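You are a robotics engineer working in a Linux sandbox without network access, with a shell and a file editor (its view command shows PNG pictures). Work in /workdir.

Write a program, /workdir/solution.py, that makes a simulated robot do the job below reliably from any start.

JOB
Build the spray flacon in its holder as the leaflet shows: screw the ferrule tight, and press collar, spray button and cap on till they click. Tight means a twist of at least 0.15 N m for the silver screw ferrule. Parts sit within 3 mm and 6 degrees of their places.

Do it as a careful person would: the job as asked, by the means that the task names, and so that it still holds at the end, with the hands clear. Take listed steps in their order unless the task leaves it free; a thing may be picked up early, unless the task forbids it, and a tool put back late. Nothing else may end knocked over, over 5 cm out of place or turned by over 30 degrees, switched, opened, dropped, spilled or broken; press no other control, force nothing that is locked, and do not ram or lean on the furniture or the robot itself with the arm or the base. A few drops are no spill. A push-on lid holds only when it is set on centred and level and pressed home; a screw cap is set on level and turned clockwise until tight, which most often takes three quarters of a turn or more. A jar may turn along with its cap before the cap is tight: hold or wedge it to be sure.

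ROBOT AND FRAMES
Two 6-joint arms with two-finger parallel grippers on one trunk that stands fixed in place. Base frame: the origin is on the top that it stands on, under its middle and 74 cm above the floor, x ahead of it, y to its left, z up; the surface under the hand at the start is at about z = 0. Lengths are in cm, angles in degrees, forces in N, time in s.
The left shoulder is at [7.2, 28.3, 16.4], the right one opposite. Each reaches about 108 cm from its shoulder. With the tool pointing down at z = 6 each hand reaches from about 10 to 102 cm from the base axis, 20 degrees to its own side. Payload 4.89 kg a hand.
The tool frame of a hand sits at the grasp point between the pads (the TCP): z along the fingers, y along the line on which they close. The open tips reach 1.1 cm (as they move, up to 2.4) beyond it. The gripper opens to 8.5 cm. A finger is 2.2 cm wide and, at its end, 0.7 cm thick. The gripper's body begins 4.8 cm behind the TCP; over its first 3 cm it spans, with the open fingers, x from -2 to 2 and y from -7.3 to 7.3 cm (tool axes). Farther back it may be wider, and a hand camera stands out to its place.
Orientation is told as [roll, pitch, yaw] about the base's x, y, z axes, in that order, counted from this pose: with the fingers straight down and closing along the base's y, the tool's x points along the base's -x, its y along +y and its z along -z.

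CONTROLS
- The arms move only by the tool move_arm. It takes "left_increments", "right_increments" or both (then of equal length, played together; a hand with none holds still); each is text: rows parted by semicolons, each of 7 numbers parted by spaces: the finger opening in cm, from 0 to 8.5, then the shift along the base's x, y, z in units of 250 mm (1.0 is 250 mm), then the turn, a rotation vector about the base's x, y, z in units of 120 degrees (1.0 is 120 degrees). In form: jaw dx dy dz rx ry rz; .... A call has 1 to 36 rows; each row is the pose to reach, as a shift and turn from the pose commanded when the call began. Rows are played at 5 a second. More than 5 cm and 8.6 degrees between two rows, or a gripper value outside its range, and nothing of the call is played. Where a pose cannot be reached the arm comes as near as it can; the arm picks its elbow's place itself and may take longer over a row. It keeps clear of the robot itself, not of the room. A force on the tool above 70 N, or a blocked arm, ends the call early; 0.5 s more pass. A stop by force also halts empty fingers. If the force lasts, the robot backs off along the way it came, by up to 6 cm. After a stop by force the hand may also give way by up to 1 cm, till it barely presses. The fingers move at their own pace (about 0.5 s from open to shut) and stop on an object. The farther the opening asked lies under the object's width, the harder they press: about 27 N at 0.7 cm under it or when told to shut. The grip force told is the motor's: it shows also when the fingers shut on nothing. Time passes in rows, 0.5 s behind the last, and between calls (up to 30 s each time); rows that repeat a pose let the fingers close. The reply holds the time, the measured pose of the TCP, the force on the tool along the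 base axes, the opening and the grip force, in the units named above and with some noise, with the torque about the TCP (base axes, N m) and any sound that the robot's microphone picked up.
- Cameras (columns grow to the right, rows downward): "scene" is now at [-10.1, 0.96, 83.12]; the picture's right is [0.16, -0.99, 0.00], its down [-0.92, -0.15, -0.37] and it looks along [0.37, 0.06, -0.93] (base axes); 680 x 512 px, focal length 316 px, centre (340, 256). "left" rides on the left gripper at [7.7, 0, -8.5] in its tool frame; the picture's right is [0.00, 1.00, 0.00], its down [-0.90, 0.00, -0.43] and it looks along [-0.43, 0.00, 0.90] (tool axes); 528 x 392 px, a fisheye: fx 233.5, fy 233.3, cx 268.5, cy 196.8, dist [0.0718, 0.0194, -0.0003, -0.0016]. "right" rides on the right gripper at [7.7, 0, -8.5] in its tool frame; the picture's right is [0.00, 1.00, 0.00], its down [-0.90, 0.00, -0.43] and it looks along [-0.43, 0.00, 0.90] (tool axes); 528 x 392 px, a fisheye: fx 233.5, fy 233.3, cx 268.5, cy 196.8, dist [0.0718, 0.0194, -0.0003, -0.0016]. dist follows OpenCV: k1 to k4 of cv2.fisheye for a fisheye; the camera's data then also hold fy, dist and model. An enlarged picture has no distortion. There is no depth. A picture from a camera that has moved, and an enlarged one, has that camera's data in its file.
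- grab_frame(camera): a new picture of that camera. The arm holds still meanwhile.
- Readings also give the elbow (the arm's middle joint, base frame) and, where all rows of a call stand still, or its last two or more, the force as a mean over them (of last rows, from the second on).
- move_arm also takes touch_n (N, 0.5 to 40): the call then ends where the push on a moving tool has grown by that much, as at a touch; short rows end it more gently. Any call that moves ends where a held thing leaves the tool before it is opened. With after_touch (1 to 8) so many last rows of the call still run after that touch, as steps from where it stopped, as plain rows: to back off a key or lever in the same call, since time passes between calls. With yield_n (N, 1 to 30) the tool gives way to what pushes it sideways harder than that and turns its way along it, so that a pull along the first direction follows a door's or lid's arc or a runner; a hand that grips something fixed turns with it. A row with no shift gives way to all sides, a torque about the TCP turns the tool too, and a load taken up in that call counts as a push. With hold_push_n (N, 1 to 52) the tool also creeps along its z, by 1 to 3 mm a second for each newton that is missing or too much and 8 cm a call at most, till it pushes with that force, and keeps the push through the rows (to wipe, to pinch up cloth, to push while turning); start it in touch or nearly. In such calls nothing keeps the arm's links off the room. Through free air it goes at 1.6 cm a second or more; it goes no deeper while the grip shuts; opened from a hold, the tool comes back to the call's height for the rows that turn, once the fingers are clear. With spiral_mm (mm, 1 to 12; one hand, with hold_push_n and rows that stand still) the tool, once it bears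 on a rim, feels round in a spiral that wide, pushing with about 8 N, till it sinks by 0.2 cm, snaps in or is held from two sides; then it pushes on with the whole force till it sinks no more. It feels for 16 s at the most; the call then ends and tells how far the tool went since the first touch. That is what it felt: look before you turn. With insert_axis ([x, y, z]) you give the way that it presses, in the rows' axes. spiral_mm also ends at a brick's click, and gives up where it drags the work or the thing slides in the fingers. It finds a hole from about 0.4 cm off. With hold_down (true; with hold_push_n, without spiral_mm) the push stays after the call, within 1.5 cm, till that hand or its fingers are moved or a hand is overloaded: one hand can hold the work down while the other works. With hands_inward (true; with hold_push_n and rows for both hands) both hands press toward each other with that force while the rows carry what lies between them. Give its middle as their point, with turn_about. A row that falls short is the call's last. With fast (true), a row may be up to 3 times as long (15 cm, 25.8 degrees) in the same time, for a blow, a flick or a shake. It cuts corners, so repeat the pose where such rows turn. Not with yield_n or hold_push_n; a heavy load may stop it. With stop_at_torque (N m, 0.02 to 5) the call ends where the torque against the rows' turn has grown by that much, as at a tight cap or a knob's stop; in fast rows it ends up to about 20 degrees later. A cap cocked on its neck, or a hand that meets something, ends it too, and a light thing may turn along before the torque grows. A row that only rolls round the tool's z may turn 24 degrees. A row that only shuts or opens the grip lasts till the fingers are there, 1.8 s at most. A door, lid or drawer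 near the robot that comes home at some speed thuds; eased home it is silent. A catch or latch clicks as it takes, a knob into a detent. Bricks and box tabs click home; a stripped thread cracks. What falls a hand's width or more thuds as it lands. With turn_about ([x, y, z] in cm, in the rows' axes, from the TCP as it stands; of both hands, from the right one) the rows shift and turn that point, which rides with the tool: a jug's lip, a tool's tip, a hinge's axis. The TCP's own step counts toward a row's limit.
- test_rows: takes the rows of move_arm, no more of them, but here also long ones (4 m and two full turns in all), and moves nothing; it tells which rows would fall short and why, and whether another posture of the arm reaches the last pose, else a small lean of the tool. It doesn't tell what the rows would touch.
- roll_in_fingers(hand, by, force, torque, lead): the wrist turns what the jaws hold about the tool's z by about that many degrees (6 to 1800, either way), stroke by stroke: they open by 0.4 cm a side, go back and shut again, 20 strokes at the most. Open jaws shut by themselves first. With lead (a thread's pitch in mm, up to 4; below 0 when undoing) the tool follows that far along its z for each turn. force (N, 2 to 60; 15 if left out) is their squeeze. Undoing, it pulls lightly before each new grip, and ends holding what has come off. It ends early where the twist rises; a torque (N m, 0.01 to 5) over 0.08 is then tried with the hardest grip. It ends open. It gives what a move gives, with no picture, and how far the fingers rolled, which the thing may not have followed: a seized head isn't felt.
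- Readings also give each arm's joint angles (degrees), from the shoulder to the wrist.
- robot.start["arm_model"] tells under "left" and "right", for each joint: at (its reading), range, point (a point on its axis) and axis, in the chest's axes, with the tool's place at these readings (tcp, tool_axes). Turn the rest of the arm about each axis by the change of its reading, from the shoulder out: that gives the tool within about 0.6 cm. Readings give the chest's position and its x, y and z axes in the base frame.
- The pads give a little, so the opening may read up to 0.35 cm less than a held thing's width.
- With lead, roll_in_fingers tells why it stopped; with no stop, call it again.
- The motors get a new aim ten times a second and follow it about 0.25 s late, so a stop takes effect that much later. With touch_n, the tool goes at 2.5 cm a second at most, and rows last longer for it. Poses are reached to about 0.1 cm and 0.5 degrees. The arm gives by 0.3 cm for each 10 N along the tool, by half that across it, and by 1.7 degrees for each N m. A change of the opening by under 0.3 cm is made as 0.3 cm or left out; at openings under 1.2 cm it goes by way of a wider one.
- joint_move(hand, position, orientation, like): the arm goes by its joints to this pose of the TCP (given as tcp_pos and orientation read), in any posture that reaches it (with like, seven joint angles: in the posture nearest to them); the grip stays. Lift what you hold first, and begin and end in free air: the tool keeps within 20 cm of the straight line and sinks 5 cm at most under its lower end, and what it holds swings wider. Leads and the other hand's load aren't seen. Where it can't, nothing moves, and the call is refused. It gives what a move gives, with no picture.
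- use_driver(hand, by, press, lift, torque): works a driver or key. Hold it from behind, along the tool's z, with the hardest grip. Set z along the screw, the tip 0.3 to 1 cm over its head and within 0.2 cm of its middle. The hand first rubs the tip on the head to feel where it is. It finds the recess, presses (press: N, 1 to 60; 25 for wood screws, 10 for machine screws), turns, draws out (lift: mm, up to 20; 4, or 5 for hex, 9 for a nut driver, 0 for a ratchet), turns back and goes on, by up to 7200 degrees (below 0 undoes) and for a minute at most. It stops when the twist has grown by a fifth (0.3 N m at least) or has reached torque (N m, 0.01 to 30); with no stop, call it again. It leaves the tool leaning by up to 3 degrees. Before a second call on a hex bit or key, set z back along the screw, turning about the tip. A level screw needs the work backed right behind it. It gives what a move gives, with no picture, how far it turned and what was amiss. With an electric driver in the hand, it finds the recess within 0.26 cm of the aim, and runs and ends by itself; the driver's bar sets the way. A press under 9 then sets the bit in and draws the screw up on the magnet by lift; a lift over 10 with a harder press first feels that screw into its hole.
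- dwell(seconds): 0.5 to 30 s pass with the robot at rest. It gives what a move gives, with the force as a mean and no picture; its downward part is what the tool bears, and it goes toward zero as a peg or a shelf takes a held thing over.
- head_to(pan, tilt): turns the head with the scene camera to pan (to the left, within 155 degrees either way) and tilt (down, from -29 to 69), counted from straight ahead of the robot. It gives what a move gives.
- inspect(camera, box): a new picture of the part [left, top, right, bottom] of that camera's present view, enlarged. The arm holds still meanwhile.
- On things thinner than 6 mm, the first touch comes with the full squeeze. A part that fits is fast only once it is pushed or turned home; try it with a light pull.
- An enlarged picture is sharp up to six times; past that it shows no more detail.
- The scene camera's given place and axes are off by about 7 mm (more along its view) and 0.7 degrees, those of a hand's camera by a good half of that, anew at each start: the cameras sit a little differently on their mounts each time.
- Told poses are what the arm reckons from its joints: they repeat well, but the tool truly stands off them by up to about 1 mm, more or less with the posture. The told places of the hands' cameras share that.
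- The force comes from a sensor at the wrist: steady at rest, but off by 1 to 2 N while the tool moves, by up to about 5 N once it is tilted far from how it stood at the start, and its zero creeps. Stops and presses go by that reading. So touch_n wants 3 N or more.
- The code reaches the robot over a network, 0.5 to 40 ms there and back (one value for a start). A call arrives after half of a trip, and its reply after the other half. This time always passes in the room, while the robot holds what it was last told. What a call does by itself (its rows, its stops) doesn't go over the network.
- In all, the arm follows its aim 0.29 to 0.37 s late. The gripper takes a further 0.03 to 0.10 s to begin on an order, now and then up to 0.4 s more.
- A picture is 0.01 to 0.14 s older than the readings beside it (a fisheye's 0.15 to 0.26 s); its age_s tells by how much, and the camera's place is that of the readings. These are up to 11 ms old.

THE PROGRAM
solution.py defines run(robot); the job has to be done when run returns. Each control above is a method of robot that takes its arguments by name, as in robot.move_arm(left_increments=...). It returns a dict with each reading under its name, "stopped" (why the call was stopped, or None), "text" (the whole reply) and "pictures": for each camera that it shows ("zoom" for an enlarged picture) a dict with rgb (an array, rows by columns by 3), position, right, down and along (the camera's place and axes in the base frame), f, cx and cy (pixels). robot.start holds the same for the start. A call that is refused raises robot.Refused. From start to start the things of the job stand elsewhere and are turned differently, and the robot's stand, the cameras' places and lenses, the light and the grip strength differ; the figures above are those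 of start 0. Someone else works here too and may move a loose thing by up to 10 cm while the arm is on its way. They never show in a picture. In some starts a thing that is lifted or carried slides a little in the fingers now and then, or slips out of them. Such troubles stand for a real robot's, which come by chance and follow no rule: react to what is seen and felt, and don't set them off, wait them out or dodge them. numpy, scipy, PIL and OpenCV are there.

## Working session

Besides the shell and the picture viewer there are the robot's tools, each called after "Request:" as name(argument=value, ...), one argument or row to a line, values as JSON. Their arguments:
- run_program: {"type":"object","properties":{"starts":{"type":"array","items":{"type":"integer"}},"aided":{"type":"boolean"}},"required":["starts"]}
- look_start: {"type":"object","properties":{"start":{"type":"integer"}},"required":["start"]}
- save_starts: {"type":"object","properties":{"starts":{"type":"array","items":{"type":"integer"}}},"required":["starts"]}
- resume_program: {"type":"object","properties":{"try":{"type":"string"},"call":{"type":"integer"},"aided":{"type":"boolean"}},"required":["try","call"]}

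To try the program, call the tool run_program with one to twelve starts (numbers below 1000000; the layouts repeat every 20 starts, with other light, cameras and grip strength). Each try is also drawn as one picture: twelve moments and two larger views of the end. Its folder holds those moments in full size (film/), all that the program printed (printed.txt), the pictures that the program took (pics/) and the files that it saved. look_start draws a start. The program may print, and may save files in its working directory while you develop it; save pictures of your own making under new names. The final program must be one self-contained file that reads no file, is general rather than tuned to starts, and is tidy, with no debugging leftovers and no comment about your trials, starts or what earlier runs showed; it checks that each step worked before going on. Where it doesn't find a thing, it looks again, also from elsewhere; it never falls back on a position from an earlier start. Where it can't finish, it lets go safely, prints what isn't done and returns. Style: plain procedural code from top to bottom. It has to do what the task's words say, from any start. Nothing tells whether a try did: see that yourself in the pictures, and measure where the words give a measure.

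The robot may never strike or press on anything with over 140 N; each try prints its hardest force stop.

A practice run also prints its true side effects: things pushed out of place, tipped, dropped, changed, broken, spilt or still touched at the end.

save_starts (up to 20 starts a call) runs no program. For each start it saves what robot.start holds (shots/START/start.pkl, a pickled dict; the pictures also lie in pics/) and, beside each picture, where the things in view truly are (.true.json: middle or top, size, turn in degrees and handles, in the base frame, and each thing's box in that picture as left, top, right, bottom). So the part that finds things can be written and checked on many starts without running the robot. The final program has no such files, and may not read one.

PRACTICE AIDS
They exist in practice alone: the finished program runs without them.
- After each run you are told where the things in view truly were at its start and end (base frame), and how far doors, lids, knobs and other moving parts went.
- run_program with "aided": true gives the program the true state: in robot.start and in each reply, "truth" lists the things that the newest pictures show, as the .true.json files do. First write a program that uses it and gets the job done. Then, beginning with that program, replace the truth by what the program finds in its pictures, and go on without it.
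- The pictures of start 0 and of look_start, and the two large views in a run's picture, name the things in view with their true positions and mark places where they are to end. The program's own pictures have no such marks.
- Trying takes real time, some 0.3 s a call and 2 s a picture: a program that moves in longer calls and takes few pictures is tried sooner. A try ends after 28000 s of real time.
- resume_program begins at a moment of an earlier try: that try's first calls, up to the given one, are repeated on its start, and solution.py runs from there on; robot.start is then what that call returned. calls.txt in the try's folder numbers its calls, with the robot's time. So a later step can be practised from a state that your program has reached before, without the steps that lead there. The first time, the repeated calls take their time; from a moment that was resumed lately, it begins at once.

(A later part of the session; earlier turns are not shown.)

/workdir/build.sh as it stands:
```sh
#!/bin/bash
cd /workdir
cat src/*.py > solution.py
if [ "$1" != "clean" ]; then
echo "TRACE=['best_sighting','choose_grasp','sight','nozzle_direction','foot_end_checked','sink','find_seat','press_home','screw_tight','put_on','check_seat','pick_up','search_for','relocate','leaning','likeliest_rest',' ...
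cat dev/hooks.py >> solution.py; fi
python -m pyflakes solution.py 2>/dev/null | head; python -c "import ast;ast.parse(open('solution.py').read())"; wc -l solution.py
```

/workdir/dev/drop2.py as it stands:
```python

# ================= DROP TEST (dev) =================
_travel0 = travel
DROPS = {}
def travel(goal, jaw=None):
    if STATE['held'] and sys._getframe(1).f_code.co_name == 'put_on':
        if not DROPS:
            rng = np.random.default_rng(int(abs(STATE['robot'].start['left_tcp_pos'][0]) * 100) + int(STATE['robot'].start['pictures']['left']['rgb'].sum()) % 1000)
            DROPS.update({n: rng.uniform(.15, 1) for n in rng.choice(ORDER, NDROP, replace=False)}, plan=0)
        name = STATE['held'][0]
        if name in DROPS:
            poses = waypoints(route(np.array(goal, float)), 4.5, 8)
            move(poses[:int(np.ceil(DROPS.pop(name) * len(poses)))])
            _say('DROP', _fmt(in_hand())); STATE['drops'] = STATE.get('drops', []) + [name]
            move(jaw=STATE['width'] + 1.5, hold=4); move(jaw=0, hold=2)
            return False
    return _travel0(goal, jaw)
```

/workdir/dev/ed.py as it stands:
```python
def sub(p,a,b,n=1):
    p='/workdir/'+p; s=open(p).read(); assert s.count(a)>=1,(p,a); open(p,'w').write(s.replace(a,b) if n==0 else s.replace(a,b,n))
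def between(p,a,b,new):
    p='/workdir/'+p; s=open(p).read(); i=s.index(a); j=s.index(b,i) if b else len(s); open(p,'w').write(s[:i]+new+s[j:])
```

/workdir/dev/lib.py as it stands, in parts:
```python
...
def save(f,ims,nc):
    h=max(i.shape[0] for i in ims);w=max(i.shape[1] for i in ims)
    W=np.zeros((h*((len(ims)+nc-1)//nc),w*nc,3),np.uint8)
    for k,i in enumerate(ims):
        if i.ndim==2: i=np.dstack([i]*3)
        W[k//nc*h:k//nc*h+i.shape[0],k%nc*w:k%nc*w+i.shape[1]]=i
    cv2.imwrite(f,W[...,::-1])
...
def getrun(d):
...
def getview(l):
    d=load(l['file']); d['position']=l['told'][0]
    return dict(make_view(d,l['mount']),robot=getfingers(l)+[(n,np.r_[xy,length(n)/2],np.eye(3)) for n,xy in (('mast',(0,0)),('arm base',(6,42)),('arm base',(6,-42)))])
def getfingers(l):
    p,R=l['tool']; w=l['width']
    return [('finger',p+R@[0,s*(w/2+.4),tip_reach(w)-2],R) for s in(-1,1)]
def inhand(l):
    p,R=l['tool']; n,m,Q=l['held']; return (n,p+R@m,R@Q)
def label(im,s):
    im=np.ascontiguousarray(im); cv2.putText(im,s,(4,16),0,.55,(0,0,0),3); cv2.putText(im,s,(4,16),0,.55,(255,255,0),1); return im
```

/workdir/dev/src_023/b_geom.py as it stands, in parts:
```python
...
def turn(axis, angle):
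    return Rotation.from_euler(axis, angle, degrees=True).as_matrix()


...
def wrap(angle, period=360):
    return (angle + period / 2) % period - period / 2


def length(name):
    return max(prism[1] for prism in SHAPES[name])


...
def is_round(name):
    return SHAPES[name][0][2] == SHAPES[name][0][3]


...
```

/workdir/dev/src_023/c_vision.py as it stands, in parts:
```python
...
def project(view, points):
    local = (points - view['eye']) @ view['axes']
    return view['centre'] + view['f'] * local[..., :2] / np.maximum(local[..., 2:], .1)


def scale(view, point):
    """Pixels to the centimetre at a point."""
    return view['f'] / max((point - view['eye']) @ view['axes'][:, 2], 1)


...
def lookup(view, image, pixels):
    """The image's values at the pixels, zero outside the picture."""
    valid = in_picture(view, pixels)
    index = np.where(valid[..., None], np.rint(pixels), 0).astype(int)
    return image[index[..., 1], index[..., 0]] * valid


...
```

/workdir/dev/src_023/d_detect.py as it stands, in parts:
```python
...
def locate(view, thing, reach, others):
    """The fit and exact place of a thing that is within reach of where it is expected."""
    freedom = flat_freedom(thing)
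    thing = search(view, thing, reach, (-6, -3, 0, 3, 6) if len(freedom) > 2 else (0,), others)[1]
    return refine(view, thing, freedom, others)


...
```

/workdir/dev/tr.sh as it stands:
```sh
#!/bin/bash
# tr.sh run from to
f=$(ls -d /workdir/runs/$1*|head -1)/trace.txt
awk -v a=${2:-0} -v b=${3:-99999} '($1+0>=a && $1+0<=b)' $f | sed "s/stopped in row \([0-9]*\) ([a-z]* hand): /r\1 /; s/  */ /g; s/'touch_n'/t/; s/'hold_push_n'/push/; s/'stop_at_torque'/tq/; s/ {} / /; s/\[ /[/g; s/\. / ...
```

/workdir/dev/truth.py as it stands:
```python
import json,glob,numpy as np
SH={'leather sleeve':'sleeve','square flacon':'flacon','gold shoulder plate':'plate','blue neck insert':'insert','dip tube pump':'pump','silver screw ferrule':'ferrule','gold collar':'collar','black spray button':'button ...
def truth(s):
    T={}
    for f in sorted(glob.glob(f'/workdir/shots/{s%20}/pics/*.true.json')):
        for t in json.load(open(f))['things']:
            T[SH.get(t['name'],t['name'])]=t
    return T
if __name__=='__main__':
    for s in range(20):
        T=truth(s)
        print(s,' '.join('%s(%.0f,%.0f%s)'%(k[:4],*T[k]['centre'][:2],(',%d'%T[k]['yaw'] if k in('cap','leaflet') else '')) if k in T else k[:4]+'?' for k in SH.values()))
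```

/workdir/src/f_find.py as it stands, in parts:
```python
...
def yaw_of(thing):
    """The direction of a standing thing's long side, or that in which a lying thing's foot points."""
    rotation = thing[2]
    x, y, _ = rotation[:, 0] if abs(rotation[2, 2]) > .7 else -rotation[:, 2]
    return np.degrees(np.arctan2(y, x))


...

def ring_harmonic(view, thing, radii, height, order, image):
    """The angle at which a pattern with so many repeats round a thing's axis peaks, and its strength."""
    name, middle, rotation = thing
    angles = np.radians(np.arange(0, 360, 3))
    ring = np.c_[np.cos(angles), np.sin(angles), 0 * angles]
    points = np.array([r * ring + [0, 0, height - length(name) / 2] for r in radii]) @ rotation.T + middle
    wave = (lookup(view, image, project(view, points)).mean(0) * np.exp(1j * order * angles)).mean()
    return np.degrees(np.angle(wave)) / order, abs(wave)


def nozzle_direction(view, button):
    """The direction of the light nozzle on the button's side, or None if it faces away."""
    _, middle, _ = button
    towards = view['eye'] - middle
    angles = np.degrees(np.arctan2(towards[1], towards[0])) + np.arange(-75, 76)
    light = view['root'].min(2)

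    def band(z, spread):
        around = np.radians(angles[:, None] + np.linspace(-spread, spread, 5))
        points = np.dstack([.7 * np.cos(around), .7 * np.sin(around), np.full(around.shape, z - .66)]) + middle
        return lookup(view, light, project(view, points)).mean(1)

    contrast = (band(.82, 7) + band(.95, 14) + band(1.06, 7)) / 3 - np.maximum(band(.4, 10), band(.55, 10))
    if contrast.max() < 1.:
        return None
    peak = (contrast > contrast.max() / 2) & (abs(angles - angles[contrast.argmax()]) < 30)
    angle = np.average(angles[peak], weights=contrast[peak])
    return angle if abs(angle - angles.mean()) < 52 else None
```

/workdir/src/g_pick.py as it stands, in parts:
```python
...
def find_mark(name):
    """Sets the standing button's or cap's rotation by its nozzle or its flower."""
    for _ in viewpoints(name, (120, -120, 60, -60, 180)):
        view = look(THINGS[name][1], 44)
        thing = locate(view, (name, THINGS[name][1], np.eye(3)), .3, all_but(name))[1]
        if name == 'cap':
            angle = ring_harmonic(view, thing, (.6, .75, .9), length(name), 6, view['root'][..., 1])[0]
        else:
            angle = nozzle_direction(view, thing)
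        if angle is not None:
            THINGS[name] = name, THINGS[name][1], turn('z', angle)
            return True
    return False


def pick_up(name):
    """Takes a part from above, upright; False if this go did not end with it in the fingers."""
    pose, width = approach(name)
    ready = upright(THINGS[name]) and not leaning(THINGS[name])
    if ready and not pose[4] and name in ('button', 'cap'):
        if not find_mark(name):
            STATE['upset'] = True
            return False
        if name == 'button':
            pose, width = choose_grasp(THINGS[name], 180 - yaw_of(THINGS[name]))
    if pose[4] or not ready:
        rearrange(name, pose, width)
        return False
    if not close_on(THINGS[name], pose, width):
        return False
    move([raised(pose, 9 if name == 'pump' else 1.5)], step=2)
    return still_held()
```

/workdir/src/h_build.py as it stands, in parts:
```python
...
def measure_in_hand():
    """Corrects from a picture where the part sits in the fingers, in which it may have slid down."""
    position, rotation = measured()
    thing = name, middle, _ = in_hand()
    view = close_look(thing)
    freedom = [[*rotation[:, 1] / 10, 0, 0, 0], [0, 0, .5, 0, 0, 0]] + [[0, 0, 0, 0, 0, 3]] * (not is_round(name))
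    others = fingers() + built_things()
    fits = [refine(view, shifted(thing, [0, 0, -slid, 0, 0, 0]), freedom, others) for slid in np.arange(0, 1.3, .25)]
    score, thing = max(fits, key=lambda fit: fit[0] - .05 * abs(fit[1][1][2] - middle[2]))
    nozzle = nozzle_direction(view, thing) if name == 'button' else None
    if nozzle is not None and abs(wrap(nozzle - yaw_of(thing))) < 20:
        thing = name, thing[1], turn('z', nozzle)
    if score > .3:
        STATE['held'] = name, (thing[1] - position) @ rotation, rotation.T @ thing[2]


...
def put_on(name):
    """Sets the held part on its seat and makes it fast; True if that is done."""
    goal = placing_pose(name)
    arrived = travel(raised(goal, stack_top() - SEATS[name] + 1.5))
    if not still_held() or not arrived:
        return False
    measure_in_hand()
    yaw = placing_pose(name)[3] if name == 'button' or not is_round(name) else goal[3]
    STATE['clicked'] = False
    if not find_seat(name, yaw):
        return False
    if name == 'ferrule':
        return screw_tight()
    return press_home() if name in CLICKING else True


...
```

```bash
cd /workdir && for r in 019_start45 023_start53 019_start42; do echo == $r; cat runs/$r*/printed.txt | head -3 | cut -c1-200; grep "cap" runs/$r*/trace.txt | grep -v "refine\|sight\|look\|leaning\|likeliest" | head -12 | cut -c1-170; done; ls runs | tail -50 | tr '\n' ' '
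```

```text
== 019_start45
Stopped: the sleeve does not go on.
Not mounted: sleeve, flacon, plate, insert, pump, ferrule, collar, button, cap. real 211 cpu 20
Not mounted: sleeve, flacon, plate, insert, pump, ferrule, collar, button, cap.
== 023_start53
The flacon has slipped out of the fingers.
Stopped: the flacon does not go on.
Not mounted: flacon, plate, insert, pump, ferrule, collar, button, cap. ['flacon'] ['flacon'] real 726 cpu 171
Not mounted: flacon, plate, insert, pump, ferrule, collar, button, cap.
== 019_start42
Stopped: there is no room to stand the cap up.
Not mounted: cap. real 496 cpu 25
 332.6 choose_grasp (cap@[ 28.92 -40.69   1.95] y42.9 t90.0) -> ([  28.92  -40.69    2.99 -137.06    0.  ], 3.90)
 340.1 foot_end_checked (cap@[ 28.81 -40.71   1.95] y43.7 t90.0) -> cap@[ 28.82 -40.7    1.95] y44.4 t90.0
Stopped: there is no room to stand the cap up.
Not mounted: cap.
010_start0 011_start0 012_start0 013_start21 013_start22 013_start23 013_start25 013_start28 013_start29 013_start31 013_start33 013_start35 013_start38 014_start0 015_start40 016_start41 016_start42 016_start43 016_start44 017_start42 018_start41 018_start42 018_start43 018_start44 019_start42 019_start43 019_start44 019_start45 019_start46 019_start47 020_start48 020_start49 020_start50 020_start51 020_start52 020_start53 021_start60 021_start66 021_start67 021_start68 021_start70 021_start72 022_start53 022_start54 022_start55 022_start56 023_start53 023_start54 023_start57 023_start58 
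```

```bash
cd /workdir && ./build.sh
```

```text
1556 solution.py
```

Request:
run_program(
  starts=[85,82,73,78,79,83],
  aided=true,
)

```text
start 85: the program ran to its end; ended at 478 s after 256 calls; force stops 0; side effects: none; picture: runs/024_start85/film.png
truly, at the start (base frame, cm): leather sleeve middle [10.2, 21.6, 1.8], turned -53.0 degrees; square flacon middle [30.3, -2.0, 4.5], turned 8.0 degrees; gold shoulder plate middle [21.1, -13.5, 0.6], turned -58.0 degrees; blue neck insert middle [16.4, -6.0, 0.8], turned -114.0 degrees; dip tube pump middle [32.0, 15.5, 5.8], turned -90.0 degrees; silver screw ferrule middle [30.8, 11.5, 1.3], turned -168.0 degrees; gold collar middle [9.8, -18.1, 1.6], turned 7.0 degrees; flacon leaflet middle [49.4, -4.6, 13.3], turned -93.0 degrees
truly, at the end (base frame, cm): leather sleeve middle [23.0, 1.4, 2.6], turned 90.0 degrees; square flacon middle [23.1, 1.4, 5.7], turned 90.0 degrees; gold shoulder plate middle [23.1, 1.4, 8.1], turned -90.0 degrees; silver screw ferrule middle [23.1, 1.4, 10.4], turned -33.0 degrees; gold collar middle [23.1, 1.4, 10.3], turned -17.0 degrees; walnut cap middle [23.1, 1.4, 11.8], turned 27.0 degrees; flacon leaflet middle [49.4, -4.6, 13.3], turned -93.0 degrees
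The flacon is built.  ['collar'] real 783 cpu 59

start 82: the program ran to its end; ended at 471 s after 234 calls; force stops 0; side effects: none; picture: runs/024_start82/film.png
truly, at the start (base frame, cm): leather sleeve middle [22.4, 23.4, 1.8], turned 126.0 degrees; square flacon middle [28.1, 10.6, 4.5], turned 49.0 degrees; gold shoulder plate middle [19.3, 7.3, 0.6], turned 154.0 degrees; blue neck insert middle [27.4, -19.0, 0.8], turned -167.0 degrees; dip tube pump middle [37.0, 10.5, 5.8], turned -90.0 degrees; silver screw ferrule middle [32.4, -19.0, 1.3], turned 159.0 degrees; gold collar middle [8.6, -1.1, 1.6], turned 166.0 degrees; black spray button middle [18.1, -29.3, 0.7], turned -22.0 degrees; walnut cap middle [28.8, -40.7, 1.9], turned 44.0 degrees; flacon leaflet middle [49.9, -14.2, 13.3], turned -85.0 degrees
truly, at the end (base frame, cm): leather sleeve middle [28.0, -3.5, 2.6], turned 89.0 degrees; square flacon middle [28.0, -3.6, 5.7], turned 89.0 degrees; gold shoulder plate middle [28.0, -3.6, 8.1], turned 88.0 degrees; dip tube pump middle [28.0, -3.6, 7.7], turned -92.0 degrees; silver screw ferrule middle [28.0, -3.6, 10.4], turned 107.0 degrees; gold collar middle [28.0, -3.6, 10.3], turned 151.0 degrees; walnut cap middle [28.0, -3.6, 11.8], turned -36.0 degrees; flacon leaflet middle [49.9, -14.2, 13.3], turned -85.0 degrees
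The flacon is built.  [] real 764 cpu 53

start 73: the program ran to its end; ended at 388 s after 217 calls; force stops 0; side effects: none; picture: runs/024_start73/film.png
truly, at the start (base frame, cm): leather sleeve middle [25.6, -20.8, 1.8], turned 110.0 degrees; square flacon middle [23.1, 12.2, 4.5], turned 80.0 degrees; gold shoulder plate middle [10.4, -2.2, 0.6], turned 104.0 degrees; blue neck insert middle [29.4, 16.7, 0.8], turned -93.0 degrees; dip tube pump middle [42.0, 5.5, 5.8], turned -90.0 degrees; silver screw ferrule middle [32.0, -31.2, 1.3], turned 78.0 degrees; gold collar middle [26.2, 2.5, 1.6], turned -133.0 degrees; black spray button middle [25.4, -34.1, 0.7], turned 150.0 degrees; walnut cap middle [25.8, -40.6, 1.9], turned -63.0 degrees; flacon leaflet middle [57.8, -0.3, 13.3], turned -91.0 degrees; red hose coupling middle [37.9, 33.5, 0.8], turned -90.0 degrees
truly, at the end (base frame, cm): leather sleeve middle [33.0, -8.5, 2.6], turned 90.0 degrees; square flacon middle [33.0, -8.4, 5.7], turned 90.0 degrees; gold shoulder plate middle [33.0, -8.4, 8.1], turned 90.0 degrees; blue neck insert middle [32.9, -8.4, 10.0], turned -92.0 degrees; dip tube pump middle [32.9, -8.4, 7.7], turned -87.0 degrees; silver screw ferrule middle [33.0, -8.4, 10.4], turned -70.0 degrees; gold collar middle [33.0, -8.4, 10.3], turned -132.0 degrees; black spray button middle [32.9, -8.4, 12.9], turned -91.0 degrees; walnut cap middle [33.0, -8.4, 11.8], turned -31.0 degrees; flacon leaflet middle [57.8, -0.3, 13.3], turned -91.0 degrees
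The flacon is built.  [] real 654 cpu 44

start 78: the program ran to its end; ended at 366 s after 228 calls; force stops 0; side effects: none; picture: runs/024_start78/film.png
truly, at the start (base frame, cm): leather sleeve middle [32.6, 18.3, 1.8], turned 80.0 degrees; square flacon middle [26.4, 24.1, 4.5], turned -71.0 degrees; gold shoulder plate middle [18.4, -0.4, 0.6], turned -89.0 degrees; blue neck insert middle [56.2, 15.5, 0.8], turned -132.0 degrees; dip tube pump middle [47.0, 15.5, 5.8], turned -90.0 degrees; silver screw ferrule middle [29.5, -1.3, 1.3], turned -50.0 degrees; gold collar middle [42.2, -9.7, 1.6], turned 153.0 degrees; black spray button middle [28.1, 7.6, 0.7], turned -116.0 degrees; walnut cap middle [16.2, -17.4, 1.9], turned -108.0 degrees; flacon leaflet middle [59.2, -9.5, 13.3], turned -84.0 degrees; red hose coupling middle [42.9, 43.5, 0.8], turned -90.0 degrees; red hose coupling middle [42.9, 53.5, 0.8], turned -90.0 degrees; blue hose coupling middle [42.9, 61.5, 0.8], turned -90.0 degrees
truly, at the end (base frame, cm): leather sleeve middle [38.0, 1.5, 2.6], turned 89.0 degrees; square flacon middle [38.0, 1.4, 5.7], turned -91.0 degrees; gold shoulder plate middle [38.0, 1.4, 8.1], turned -91.0 degrees; blue neck insert middle [38.1, 1.4, 10.0], turned -162.0 degrees; dip tube pump middle [38.1, 1.4, 7.7], turned -90.0 degrees; silver screw ferrule middle [38.0, 1.4, 10.4], turned 175.0 degrees; gold collar middle [38.0, 1.4, 10.3], turned 138.0 degrees; black spray button middle [38.1, 1.4, 12.9], turned -91.0 degrees; walnut cap middle [38.0, 1.4, 11.8], turned -92.0 degrees; flacon leaflet middle [59.2, -9.5, 13.3], turned -84.0 degrees
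The flacon is built.  [] real 640 cpu 49

start 79: the program ran to its end; ended at 411 s after 230 calls; force stops 0; side effects: none; picture: runs/024_start79/film.png
truly, at the start (base frame, cm): leather sleeve middle [21.7, 30.3, 1.8], turned 11.0 degrees; square flacon middle [26.6, 15.1, 4.5], turned -19.0 degrees; gold shoulder plate middle [17.2, -2.1, 0.6], turned -123.0 degrees; blue neck insert middle [16.8, 8.0, 0.8], turned -40.0 degrees; dip tube pump middle [37.0, 20.5, 5.8], turned -90.0 degrees; silver screw ferrule middle [14.0, 16.5, 1.3], turned -161.0 degrees; gold collar middle [26.3, -6.8, 1.6], turned 77.0 degrees; black spray button middle [33.2, 18.5, 0.7], turned -136.0 degrees; walnut cap middle [11.2, -19.3, 1.9], turned -171.0 degrees; flacon leaflet middle [54.4, 7.2, 13.3], turned -90.0 degrees; red hose coupling middle [32.9, 48.5, 0.8], turned -90.0 degrees; red hose coupling middle [32.9, 58.5, 0.8], turned -90.0 degrees
truly, at the end (base frame, cm): leather sleeve middle [28.0, 6.5, 2.6], turned 89.0 degrees; square flacon middle [28.0, 6.5, 5.7], turned -90.0 degrees; gold shoulder plate middle [28.1, 6.4, 8.1], turned -90.0 degrees; blue neck insert middle [28.0, 6.5, 10.0], turned -41.0 degrees; dip tube pump middle [28.0, 6.5, 7.7], turned -91.0 degrees; silver screw ferrule middle [28.0, 6.5, 10.4], turned -63.0 degrees; gold collar middle [28.0, 6.5, 10.3], turned 62.0 degrees; black spray button middle [28.0, 6.5, 12.9], turned -92.0 degrees; walnut cap middle [28.0, 6.5, 11.8], turned -150.0 degrees; flacon leaflet middle [54.4, 7.2, 13.3], turned -90.0 degrees
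The flacon is built.  [] real 677 cpu 47

start 83: the program ran to its end; ended at 384 s after 219 calls; force stops 0; side effects: none; picture: runs/024_start83/film.png
truly, at the start (base frame, cm): leather sleeve middle [46.9, 22.2, 1.8], turned -5.0 degrees; square flacon middle [24.5, 23.1, 4.5], turned 104.0 degrees; gold shoulder plate middle [4.2, 9.9, 0.6], turned -57.0 degrees; blue neck insert middle [37.5, 12.8, 0.8], turned -28.0 degrees; dip tube pump middle [37.0, 20.5, 5.8], turned -90.0 degrees; silver screw ferrule middle [14.7, -6.1, 1.3], turned 178.0 degrees; gold collar middle [15.4, -13.1, 1.6], turned 135.0 degrees; black spray button middle [30.8, -24.4, 0.7], turned 131.0 degrees; walnut cap middle [16.5, 6.8, 1.9], turned -53.0 degrees; flacon leaflet middle [53.9, -6.6, 13.3], turned -88.0 degrees; red hose coupling middle [32.9, 58.5, 0.8], turned -90.0 degrees; blue hose coupling middle [32.9, 66.5, 0.8], turned -90.0 degrees; red hose coupling middle [32.9, 48.5, 0.8], turned -90.0 degrees
truly, at the end (base frame, cm): leather sleeve middle [28.0, 6.5, 2.6], turned -91.0 degrees; square flacon middle [28.0, 6.5, 5.7], turned 89.0 degrees; gold shoulder plate middle [28.0, 6.5, 8.1], turned -90.0 degrees; blue neck insert middle [28.0, 6.5, 10.0], turned -29.0 degrees; dip tube pump middle [28.0, 6.5, 7.7], turned -93.0 degrees; gold collar middle [28.0, 6.5, 10.3], turned 135.0 degrees; walnut cap middle [28.0, 6.5, 11.8], turned -29.0 degrees; flacon leaflet middle [53.9, -6.6, 13.3], turned -88.0 degrees
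The flacon is built.  [] real 666 cpu 43
```

```bash
cd /workdir; dev/tr.sh 024_start82 420 480 200; grep -l "leant\|force stop\|blocked" runs/024*/trace.txt
```

```text
 420.3 mv l {'jaw': 5.3} [19.37, -25.97, 3.0] [0.2, 0.1, -179.9] F [0.4, 0.0, 0.5] T 0.0 w 5.31 0.0 
 421.8 mv l [19.35 -26 8.38 -180 0] [19.35, -25.99, 8.41] [0.2, 0.1, -179.9] F [0.4, 0.4, -0.4] T -0.01 w 5.31 0.1 
 421.8 relocate (left, cap@[28.69 -40.63 1.93] y44.4 t90.0, ((0, [28.23 -41.09 2.96 -135.56 0], 3.90, 0.00))) -> True
 421.8 pick_up (cap) -> False
 421.8 choose_grasp (cap@[20.05 -25.97 1.93] y0.1 t90.1) -> ([19.4 -25.97 2.97 -179.94 0], 3.90)
 423.4 mv l [19.4 -25.97 9.36 -179.94 0] [19.34, -26.01, 9.3] [-0.3, 0.2, -179.9] F [0.2, 0.0, -0.8] T 0.02 w 5.31 0.0 
 423.4 look #48 approach ('walnut cap', [20.1, -26.3, 1.9], 90)
 423.4 sight (view, cap) -> (0.72, cap@[20.01 -26.19 1.93] y-0.4 t90.1)
 423.4 leaning (cap@[20.01 -26.19 1.93] y-0.4 t90.1) -> False
 425.0 mv l [23.4 -25.97 9.36 -179.94 0] [23.46, -25.98, 9.38] [0.1, -0.4, -179.9] F [0.4, 0.0, 0.2] T 0.01 w 5.31 0.2 
 425.0 look #49 foot_end_checked
 425.0 refine foot_end_checked 0.72 cap@[19.96 -26.24 1.93] y-0.8 t90.1 d [-0.05 -0.05 0]
 425.0 foot_end_checked (cap@[20.01 -26.19 1.93] y-0.4 t90.1) -> cap@[19.96 -26.24 1.93] y-0.8 t90.1
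 430.9 mv l [18.41 -26.22 6.7 -180.84 60.05] [18.45, -26.2, 6.68] [0.2, 60.0, 179.5] F [1.8, 1.8, -0.7] T -0.25 w 5.31 0.0 
 433.8 mv l [18.41 -26.22 2.45 -180.84 60.05] {t: 6} [18.49, -26.17, 2.44] [0.2, 59.9, 179.4] F [1.6, 1.7, -0.7] T -0.24 w 5.31 0.1 
 433.8 look #50 between_fingers
 433.8 refine between_fingers 0.56 cap@[19.99 -26.21 1.93] y-0.1 t90.1 d [-0.01 -0.01 0]
 433.8 between_fingers (cap@[19.96 -26.24 1.93] y-0.8 t90.1) -> cap@[19.99 -26.21 1.93] y-0.1 t90.1
 435.9 mv l {'jaw': 0} [18.48, -26.18, 2.46] [0.2, 60.0, 179.5] F [1.6, 1.9, -0.3] T -0.25 w 3.84 37.4 
 436.9 mv l [18.41 -26.22 6.45 -180.84 60.05] [18.47, -26.17, 6.44] [0.2, 59.9, 179.5] F [1.5, 1.6, -1.0] T -0.24 w 3.84 37.7 
 440.7 mv l [16.52 -14 5.65 -180 -30.05] [16.55, -13.96, 5.66] [-0.1, -29.9, 179.8] F [0.5, -0.5, 0.3] T 0.01 w 3.84 37.4 
 442.8 mv l [16.52 -14 3.15 -180 -30.05] {t: 4} STOP [16.58, -14.01, 4.22] [0.0, -29.9, 179.8] F [1.0, -0.5, 0.6] T -0.01 w 3.84 37.8 ['r8 TOUCH; ']
 444.1 mv l {'jaw': 5.3} [16.58, -14.01, 4.22] [0.0, -29.9, 179.8] F [0.7, -0.4, 0.5] T -0.01 w 5.31 0.0 
 445.5 mv l [16.52 -14 9.83 -180 -30.05] [16.55, -13.98, 9.85] [0.1, -30.2, 179.9] F [0.7, -0.2, 0.0] T 0.0 w 5.31 0.0 
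 445.5 relocate (left, cap@[19.96 -26.24 1.93] y-0.8 t90.1, ((0.00, [18.41 -26.22 2.45 -180.84 60.05], 3.90, -30.05), (0.18, [18.79 -26.22 2.83 -0.84 -30.05], 3.90, 60.05))) -> True
 445.5 pick_up (cap) -> False
 445.5 choose_grasp (cap@[16.05 -14.01 2.62] y-0.0 t0.7) -> ([16.05 -14.01 4.86 -180 0], 3.90)
 448.6 mv l [16.05 -14.01 10.74 -180 0] [16.0, -14.06, 10.69] [0.1, 0.0, 179.9] F [0.3, 0.3, 0.2] T -0.01 w 5.31 0.1 
 448.6 look #51 approach ('walnut cap', [16.0, -14.0, 2.6], 0)
 448.6 sight (view, cap) -> (0.57, cap@[15.94 -13.96 2.62] y-0.0 t0.7)
 448.6 leaning (cap@[15.94 -13.96 2.62] y-0.0 t0.7) -> False
 448.6 look #52 find_mark
 448.6 refine find_mark 0.52 cap@[15.95 -13.98 2.62] y0.0 t0.0 d [-0.04 0.03 0]
 448.6 find_mark (cap) -> True
 450.5 mv l [15.94 -13.96 8.06 -180 0] [15.98, -13.97, 8.02] [0.1, 0.0, 179.9] F [0.7, 0.1, 0.3] T 0.0 w 5.31 0.0 
 453.0 mv l [15.94 -13.96 4.86 -180 0] {t: 6} [15.94, -13.98, 4.87] [0.1, 0.0, 179.9] F [0.4, 0.0, 0.4] T 0.01 w 5.31 0.1 
 453.0 look #53 between_fingers
 453.0 refine between_fingers 0.66 cap@[15.94 -13.98 2.62] y21.1 t0.0 d [-0 -0.02 0]
 453.0 between_fingers (cap@[15.94 -13.96 2.62] y21.1 t0.0) -> cap@[15.94 -13.98 2.62] y21.1 t0.0
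 455.0 mv l {'jaw': 0} [15.94, -13.98, 4.87] [0.1, 0.0, 179.9] F [0.5, 0.1, 0.6] T 0.01 w 3.84 37.8 
 455.9 mv l [15.94 -13.96 6.36 -180 0] [15.98, -13.95, 6.37] [0.1, 0.0, 179.9] F [0.6, 0.1, -0.6] T 0.0 w 3.84 37.4 
 455.9 pick_up (cap) -> True
 458.7 mv l [27.96 -3.54 19.87 -202.69 0] [27.99, -3.51, 19.88] [0.0, 0.1, 157.5] F [0.3, -0.2, 0.1] T 0.0 w 3.81 37.6 
 458.7 look #54 measure_in_hand
 458.7 in hand cap@[28 -3.5 17.76] y-1.3 t0.1 d [0.01 0.01 0.13] dyaw 0.0 above 5.96 [([28.0, -3.5, 17.7], 0)]
 460.4 mv l [27.96 -3.55 19.87 -202.69 0] [27.99, -3.52, 19.87] [0.0, 0.1, 157.5] F [0.2, -0.5, -0.1] T -0.01 w 3.81 37.4 
 465.5 mv l [27.96 -3.55 13.52 -202.69 0] {t: 5} STOP [28.02, -3.6, 14.0] [0.0, 0.1, 157.5] F [0.5, 0.3, 1.6] T 0.01 w 3.75 36.9 ['r22 TOUCH; ']
 465.5 sink (cap) -> True
 465.5 find_seat (cap, -202.69) -> True
 467.3 mv l [27.96 -3.55 13.14 -202.69 0] {t: 14} STOP [28.0, -3.58, 13.88] [-0.1, 0.2, 157.6] F [0.8, 0.7, 1.5] T 0.04 w 3.75 36.2 ['heard: snap', 'r5 TOUCH; ']
 467.3 press_home () -> True
 467.3 put_on (cap) -> True
 468.5 mv l {'jaw': 5.3} [28.0, -3.58, 13.88] [-0.1, 0.2, 157.6] F [0.2, 0.0, 0.2] T 0.01 w 5.28 0.2 
 470.0 mv l [27.96 -3.55 18.87 -202.69 0] [27.94, -3.54, 18.83] [-0.1, 0.2, 157.6] F [0.9, 0.1, -0.4] T 0.0 w 5.28 0.0 
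 470.0 look #55 check_seat
 470.0 refine check_seat 0.61 cap@[27.91 -3.5 11.8] y88.5 t0.0 d [-0.02 -0 0]
 470.0 check_seat (cap) -> True
 471.2 mv l [27.96 -3.55 26.87 -202.69 0] [27.95, -3.59, 26.9] [0.0, -0.2, 157.1] F [0.4, 0.1, -0.4] T 0.01 w 5.28 0.1 
```

```bash
cd /workdir && grep -n "slipped" -B12 -A30 runs/024_start85/trace.txt | sed "s/  */ /g" | cut -c1-200 | grep -v "best_sighting.*None"
```

```text
217- 303.8 look #36 approach ('gold collar', [9.8, -18.1, 1.6], 0)
218- 303.8 sight (view, collar) -> (0.82, collar@[ 9.81 -18.09 1.55] y0.0 t0.0)
219- 303.8 leaning (collar@[ 9.81 -18.09 1.55] y0.0 t0.0) -> False
220- 305.5 mv l [ 9.81 -18.09 5.95 90. 0. ] {} [9.75, -18.05, 5.9] [0.1, 0.3, 89.8] F [-0.7, 0.5, 0.3] T 0.02 w 4.32 0.0 
221- 308.0 mv l [ 9.81 -18.09 2.83 90. 0. ] {'touch_n': 6} [9.79, -18.13, 2.82] [0.1, 0.0, 90.1] F [-0.5, -0.3, -0.2] T 0.0 w 4.32 0.1 
222- 308.0 look #37 between_fingers
223- 308.0 refine between_fingers 0.75 collar@[ 9.8 -18.06 1.55] y0.0 t0.0 d [-0.01 0.03 0. ]
224- 308.0 between_fingers (collar@[ 9.81 -18.09 1.55] y0.0 t0.0) -> collar@[ 9.8 -18.06 1.55] y0.0 t0.0
225- 310.1 mv l {'jaw': 0} [9.75, -18.15, 2.89] [0.0, 0.0, 90.1] F [-1.0, -0.1, 2.4] T 0.01 w 2.97 30.6 
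226- 311.0 mv l [ 9.81 -18.09 4.33 90. 0. ] {} [9.77, -18.1, 4.29] [0.1, 0.0, 90.1] F [0.0, -0.4, -0.1] T 0.0 w 2.97 30.5 
227- 311.0 pick_up (collar) -> True
228- 313.5 mv l [22.9 1.43 17.29 -0. 0. ] {} STOP [15.41, -9.71, 17.23] [0.1, 0.1, 51.2] F [-0.8, 0.0, 0.4] T -0.01 w 0.0 25.1 ['heard: thud', 'stopped in row 9 (left hand): the held thing left the to
229:The collar has slipped out of the fingers.
230- 313.5 put_on (collar) -> False
231- 316.6 mv l [15.41 -9.71 28. 0. 0. ] {} [15.38, -9.67, 28.03] [-0.2, 0.0, 0.2] F [-0.2, 0.3, -0.5] T -0.01 w 8.51 0.0 
232- 316.6 look #38 overviews
233- 316.6 best_sighting ((view), collar) -> collar@[ 13.24 -12.68 1.55] y0.0 t0.0
234- 316.6 search_for (collar) -> None
235- 316.6 choose_grasp (collar@[ 13.24 -12.68 1.55] y0.0 t0.0) -> ([ 13.24 -12.68 2.83 0. 0. ], 2.94)
236- 321.0 mv l [ 13.24 -12.68 8.52 0. 0. ] {} [13.24, -12.71, 8.57] [0.2, 0.0, -0.3] F [-0.1, 0.2, 0.1] T 0.0 w 4.39 0.1 
237- 321.0 look #39 approach ('gold collar', [13.2, -12.6, 1.6], 0)
238- 321.0 likeliest_rest (view, collar@[ 13.24 -12.68 1.55] y0.0 t0.0, [..]) -> collar@[ 13.26 -12.63 1.55] y0.0 t0.0
239- 321.0 sight (view, collar) -> (0.84, collar@[ 13.26 -12.63 1.55] y0.0 t0.0)
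240- 321.0 leaning (collar@[ 13.26 -12.63 1.55] y0.0 t0.0) -> False
241- 323.9 mv l [ 13.26 -12.63 5.95 0. 0. ] {} [13.29, -12.64, 5.93] [0.3, 0.0, -0.3] F [0.1, 0.0, 0.1] T 0.01 w 4.39 0.1 
242- 326.4 mv l [ 13.26 -12.63 2.83 0. 0. ] {'touch_n': 6} [13.28, -12.63, 2.82] [0.2, 0.0, 0.2] F [-0.6, 0.5, -0.4] T 0.01 w 4.39 0.0 
243- 326.4 look #40 between_fingers
244- 326.4 refine between_fingers 0.78 collar@[ 13.28 -12.62 1.55] y0.0 t0.0 d [0.02 0.02 0. ]
245- 326.4 between_fingers (collar@[ 13.26 -12.63 1.55] y0.0 t0.0) -> collar@[ 13.28 -12.62 1.55] y0.0 t0.0
246- 327.9 mv l {'jaw': 0} [13.29, -12.64, 2.87] [0.1, 0.0, 0.2] F [0.0, 0.6, 1.9] T 0.01 w 2.97 31.2 
247- 328.8 mv l [ 13.26 -12.63 4.33 0. 0. ] {} [13.29, -12.59, 4.27] [0.2, 0.0, 0.2] F [-0.6, 0.1, -1.0] T -0.01 w 2.97 31.2 
248- 328.8 pick_up (collar) -> True
249- 331.4 mv l [22.99 1.43 17.27 -0. 0. ] {} [22.95, 1.42, 17.27] [0.2, 0.0, 0.2] F [-0.3, -0.6, 0.2] T 0.01 w 2.92 30.6 
250- 331.4 look #41 measure_in_hand
251- 331.4 in hand collar@[22.94 1.39 15.97] y0.0 t0.1 d [ 0. -0.03 0.02] dyaw 0.0 above 5.72 [([22.9, 1.4, 15.9], 1)]
252- 333.1 mv l [22.99 1.47 17.27 -0. 0. ] {} [22.95, 1.41, 17.27] [0.2, 0.0, 0.2] F [-0.2, -0.6, 0.2] T 0.01 w 2.92 31.1 
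253- 337.8 mv l [22.99 1.47 11.15 -0. 0. ] {'touch_n': 5} STOP [23.02, 1.47, 11.74] [-0.3, 0.0, 0.2] F [-0.1, 0.0, 1.4] T 0.01 w 2.92 30.6 ['stopped in row 21 (left hand): TOUCH; ']
254- 337.8 sink (collar) -> True
255- 337.8 find_seat (collar, -0.00) -> True
256- 339.4 mv l [22.99 1.47 10.77 -0. 0. ] {'touch_n': 14} STOP [23.05, 1.44, 11.73] [-0.3, 0.0, 0.2] F [0.0, 0.4, 2.0] T 0.0 w 2.92 30.5 ['stopped in row 5 (left hand): TOUCH; ']
257- 341.4 mv l [22.99 1.47 10.35 -0. 0. ] {'touch_n': 24} STOP [23.08, 1.44, 11.61] [-0.3, 0.0, 0.2] F [0.2, -0.3, 1.4] T 0.0 w 2.92 30.4 ['heard: snap', 'stopped in row 7 (left hand): TOUCH; ']
258- 341.4 press_home () -> True
259- 341.4 put_on (collar) -> True
```

```bash
cd /workdir && cat > dev/t35.py <<'E'
exec(open('/workdir/dev/lib.py').read())
ims=[]
for run in ['024_start82','024_start85','024_start73','024_start78']:
    L=getrun(run); i=[k for k,l in enumerate(L) if l['who']=='find_mark'][-1]
    for l in L[i:]:
        v=getview(l); tr=[t for t in l['truth'] if 'cap' in t['name']]
        t=inhand(l) if l['held'] else l['things'].get('cap')
        if l['who']=='check_seat': t=('cap',np.r_[l['things']['cap'][1][:2],11.8],np.eye(3))
        t=('cap',t[1],np.eye(3)); t=locate(v,t,.2,getfingers(l))[1]
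        res=[ring_harmonic(v,t,r,5.2,6,v['root'][...,1]) for r in ((.6,.75,.9),(.5,.6,.7),(.8,.9,1.))]
        print(run,l['who'],tr and round(wrap(tr[0]['yaw']-30,60),1),np.round(res,2).tolist())
        c=project(v,t[1]+[0,0,2.6]); s=scale(v,t[1]+[0,0,2.6]); im=v['rgb'].copy()
        for a in np.radians(np.arange(0,360,10)):
            u=project(v,t[1]+[.75*np.cos(a),.75*np.sin(a),2.6]); cv2.circle(im,tuple(np.rint(u).astype(int).tolist()),1,(0,255,0),-1)
        M=np.float32([[60/s,0,130-c[0]*60/s],[0,60/s,130-c[1]*60/s]]); ims.append(label(cv2.warpAffine(im,M,(260,260)),l['who']))
save('/workdir/pics/t35.png',ims,8)
E
python dev/t35.py
```

```text
024_start82 find_mark 21.0 [[21.07, 0.74], [20.97, 0.07], [21.02, 0.9]]
024_start82 between_fingers 21.0 [[21.28, 0.69], [21.24, 0.08], [21.26, 0.86]]
024_start82 measure_in_hand -4.0 [[-3.48, 0.43], [-4.07, 0.05], [-3.58, 0.54]]
024_start82 check_seat -6.0 [[-6.28, 0.66], [-6.61, 0.06], [-6.33, 0.81]]
024_start85 find_mark -13.0 [[-13.14, 0.68], [-13.07, 0.07], [-13.18, 0.83]]
024_start85 between_fingers -13.0 [[-13.35, 0.41], [-14.26, 0.05], [-13.16, 0.56]]
024_start85 measure_in_hand -3.0 [[-2.76, 0.42], [-4.29, 0.06], [-2.64, 0.51]]
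024_start85 measure_in_hand -3.0 [[-2.88, 0.43], [-4.24, 0.07], [-2.93, 0.51]]
024_start85 check_seat -3.0 [[-2.75, 0.68], [-2.95, 0.06], [-2.71, 0.82]]
024_start73 find_mark -2.0 [[-1.76, 0.55], [-2.14, 0.06], [-1.85, 0.67]]
024_start73 between_fingers -2.0 [[-1.87, 0.54], [-1.03, 0.07], [-2.09, 0.64]]
024_start73 measure_in_hand -1.0 [[-0.75, 0.6], [-0.21, 0.09], [-1.04, 0.72]]
024_start73 check_seat -1.0 [[-0.58, 0.55], [-0.94, 0.05], [-0.62, 0.66]]
024_start78 find_mark -2.0 [[-1.39, 0.75], [-1.07, 0.08], [-1.4, 0.92]]
024_start78 between_fingers -2.0 [[-1.28, 0.71], [-0.73, 0.1], [-1.39, 0.91]]
024_start78 measure_in_hand -2.0 [[-2.14, 0.68], [-2.27, 0.09], [-2.15, 0.84]]
024_start78 check_seat -2.0 [[-1.67, 0.65], [-1.99, 0.07], [-1.97, 0.83]]
```

View /workdir/pics/t35.png

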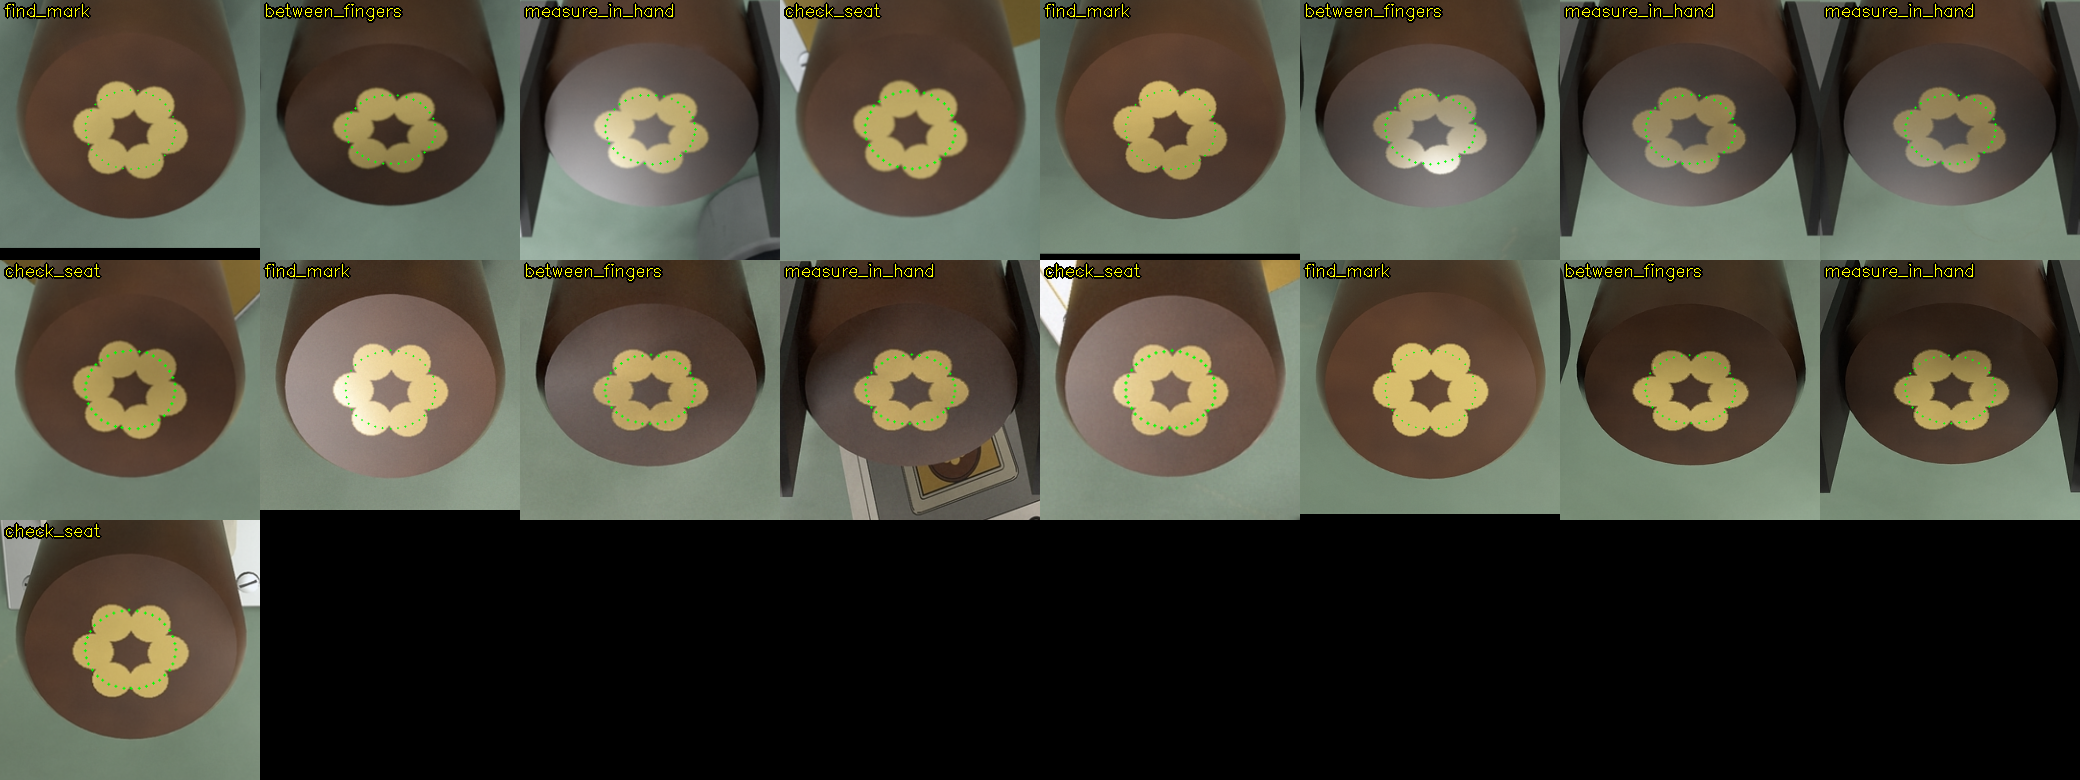

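```bash
cd /workdir && cat > /tmp/e1.py <<'E'
exec(open('dev/ed.py').read())
between('src/f_find.py','def ring_harmonic','def nozzle_direction','''def flower_direction(view, cap):
    """The direction of the petal of the cap's flower that is nearest to the one assumed."""
    angles = np.radians(np.arange(0, 360, 3))
    rings = np.array([np.c_[r * np.cos(angles), r * np.sin(angles), 0 * angles] for r in (.7, .8, .9)])
    points = rings + cap[1] + [0, 0, length('cap') / 2]
    wave = (lookup(view, view['root'][..., 1], project(view, points)) * np.exp(6j * angles)).mean()
    if abs(wave) < .15:
        return None
    return yaw_of(cap) + wrap(np.degrees(np.angle(wave)) / 6 - yaw_of(cap), 60)


''')
s=open('src/f_find.py').read()
s+='''

MARKS = {'button': nozzle_direction, 'cap': flower_direction}
'''
open('src/f_find.py','w').write(s)
sub('src/g_pick.py',"""        if name == 'cap':
            angle = ring_harmonic(view, thing, (.6, .75, .9), length(name), 6, view['root'][..., 1])[0]
        else:
            angle = nozzle_direction(view, thing)
""","""        angle = MARKS[name](view, thing)
""")
sub('src/g_pick.py',"and name in ('button', 'cap'):","and name in MARKS:")
sub('src/h_build.py',"""    nozzle = nozzle_direction(view, thing) if name == 'button' else None
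    if nozzle is not None and abs(wrap(nozzle - yaw_of(thing))) < 20:
        thing = name, thing[1], turn('z', nozzle)""","""    mark = MARKS[name](view, thing) if name in MARKS else None
    if mark is not None and abs(wrap(mark - yaw_of(thing))) < 20:
        thing = name, thing[1], turn('z', mark)""")
sub('src/h_build.py',"if name == 'button' or not is_round(name) else goal[3]","if name in MARKS or not is_round(name) else goal[3]")
E
python /tmp/e1.py; grep -n "def between" -A8 dev/ed.py; grep -n "flower_direction" -B3 -A14 src/f_find.py | head -40; cat dropbuild.sh
```

```text
4:def between(p,a,b,new):
5-    p='/workdir/'+p; s=open(p).read(); i=s.index(a); j=s.index(b,i) if b else len(s); open(p,'w').write(s[:i]+new+s[j:])
160-    return max((score, thing), settled(elsewhere), key=lambda fit: fit[0]) if elsewhere else (score, thing)
161-
162-
163:def flower_direction(view, cap):
164-    """The direction of the petal of the cap's flower that is nearest to the one assumed."""
165-    angles = np.radians(np.arange(0, 360, 3))
166-    rings = np.array([np.c_[r * np.cos(angles), r * np.sin(angles), 0 * angles] for r in (.7, .8, .9)])
167-    points = rings + cap[1] + [0, 0, length('cap') / 2]
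168-    wave = (lookup(view, view['root'][..., 1], project(view, points)) * np.exp(6j * angles)).mean()
169-    if abs(wave) < .15:
170-        return None
171-    return yaw_of(cap) + wrap(np.degrees(np.angle(wave)) / 6 - yaw_of(cap), 60)
172-
173-
174-def nozzle_direction(view, button):
175-    """The direction of the light nozzle on the button's side, or None if it faces away."""
176-    _, middle, _ = button
177-    towards = view['eye'] - middle
--
191-    return angle if abs(angle - angles.mean()) < 52 else None
192-
193-
194:MARKS = {'button': nozzle_direction, 'cap': flower_direction}
#!/bin/bash
cd /workdir; ./build.sh; echo "NDROP=${1:-3}" >> solution.py; cat dev/drop2.py >> solution.py
```

```bash
cd /workdir && ./dropbuild.sh 3
```

```text
1557 solution.py
```

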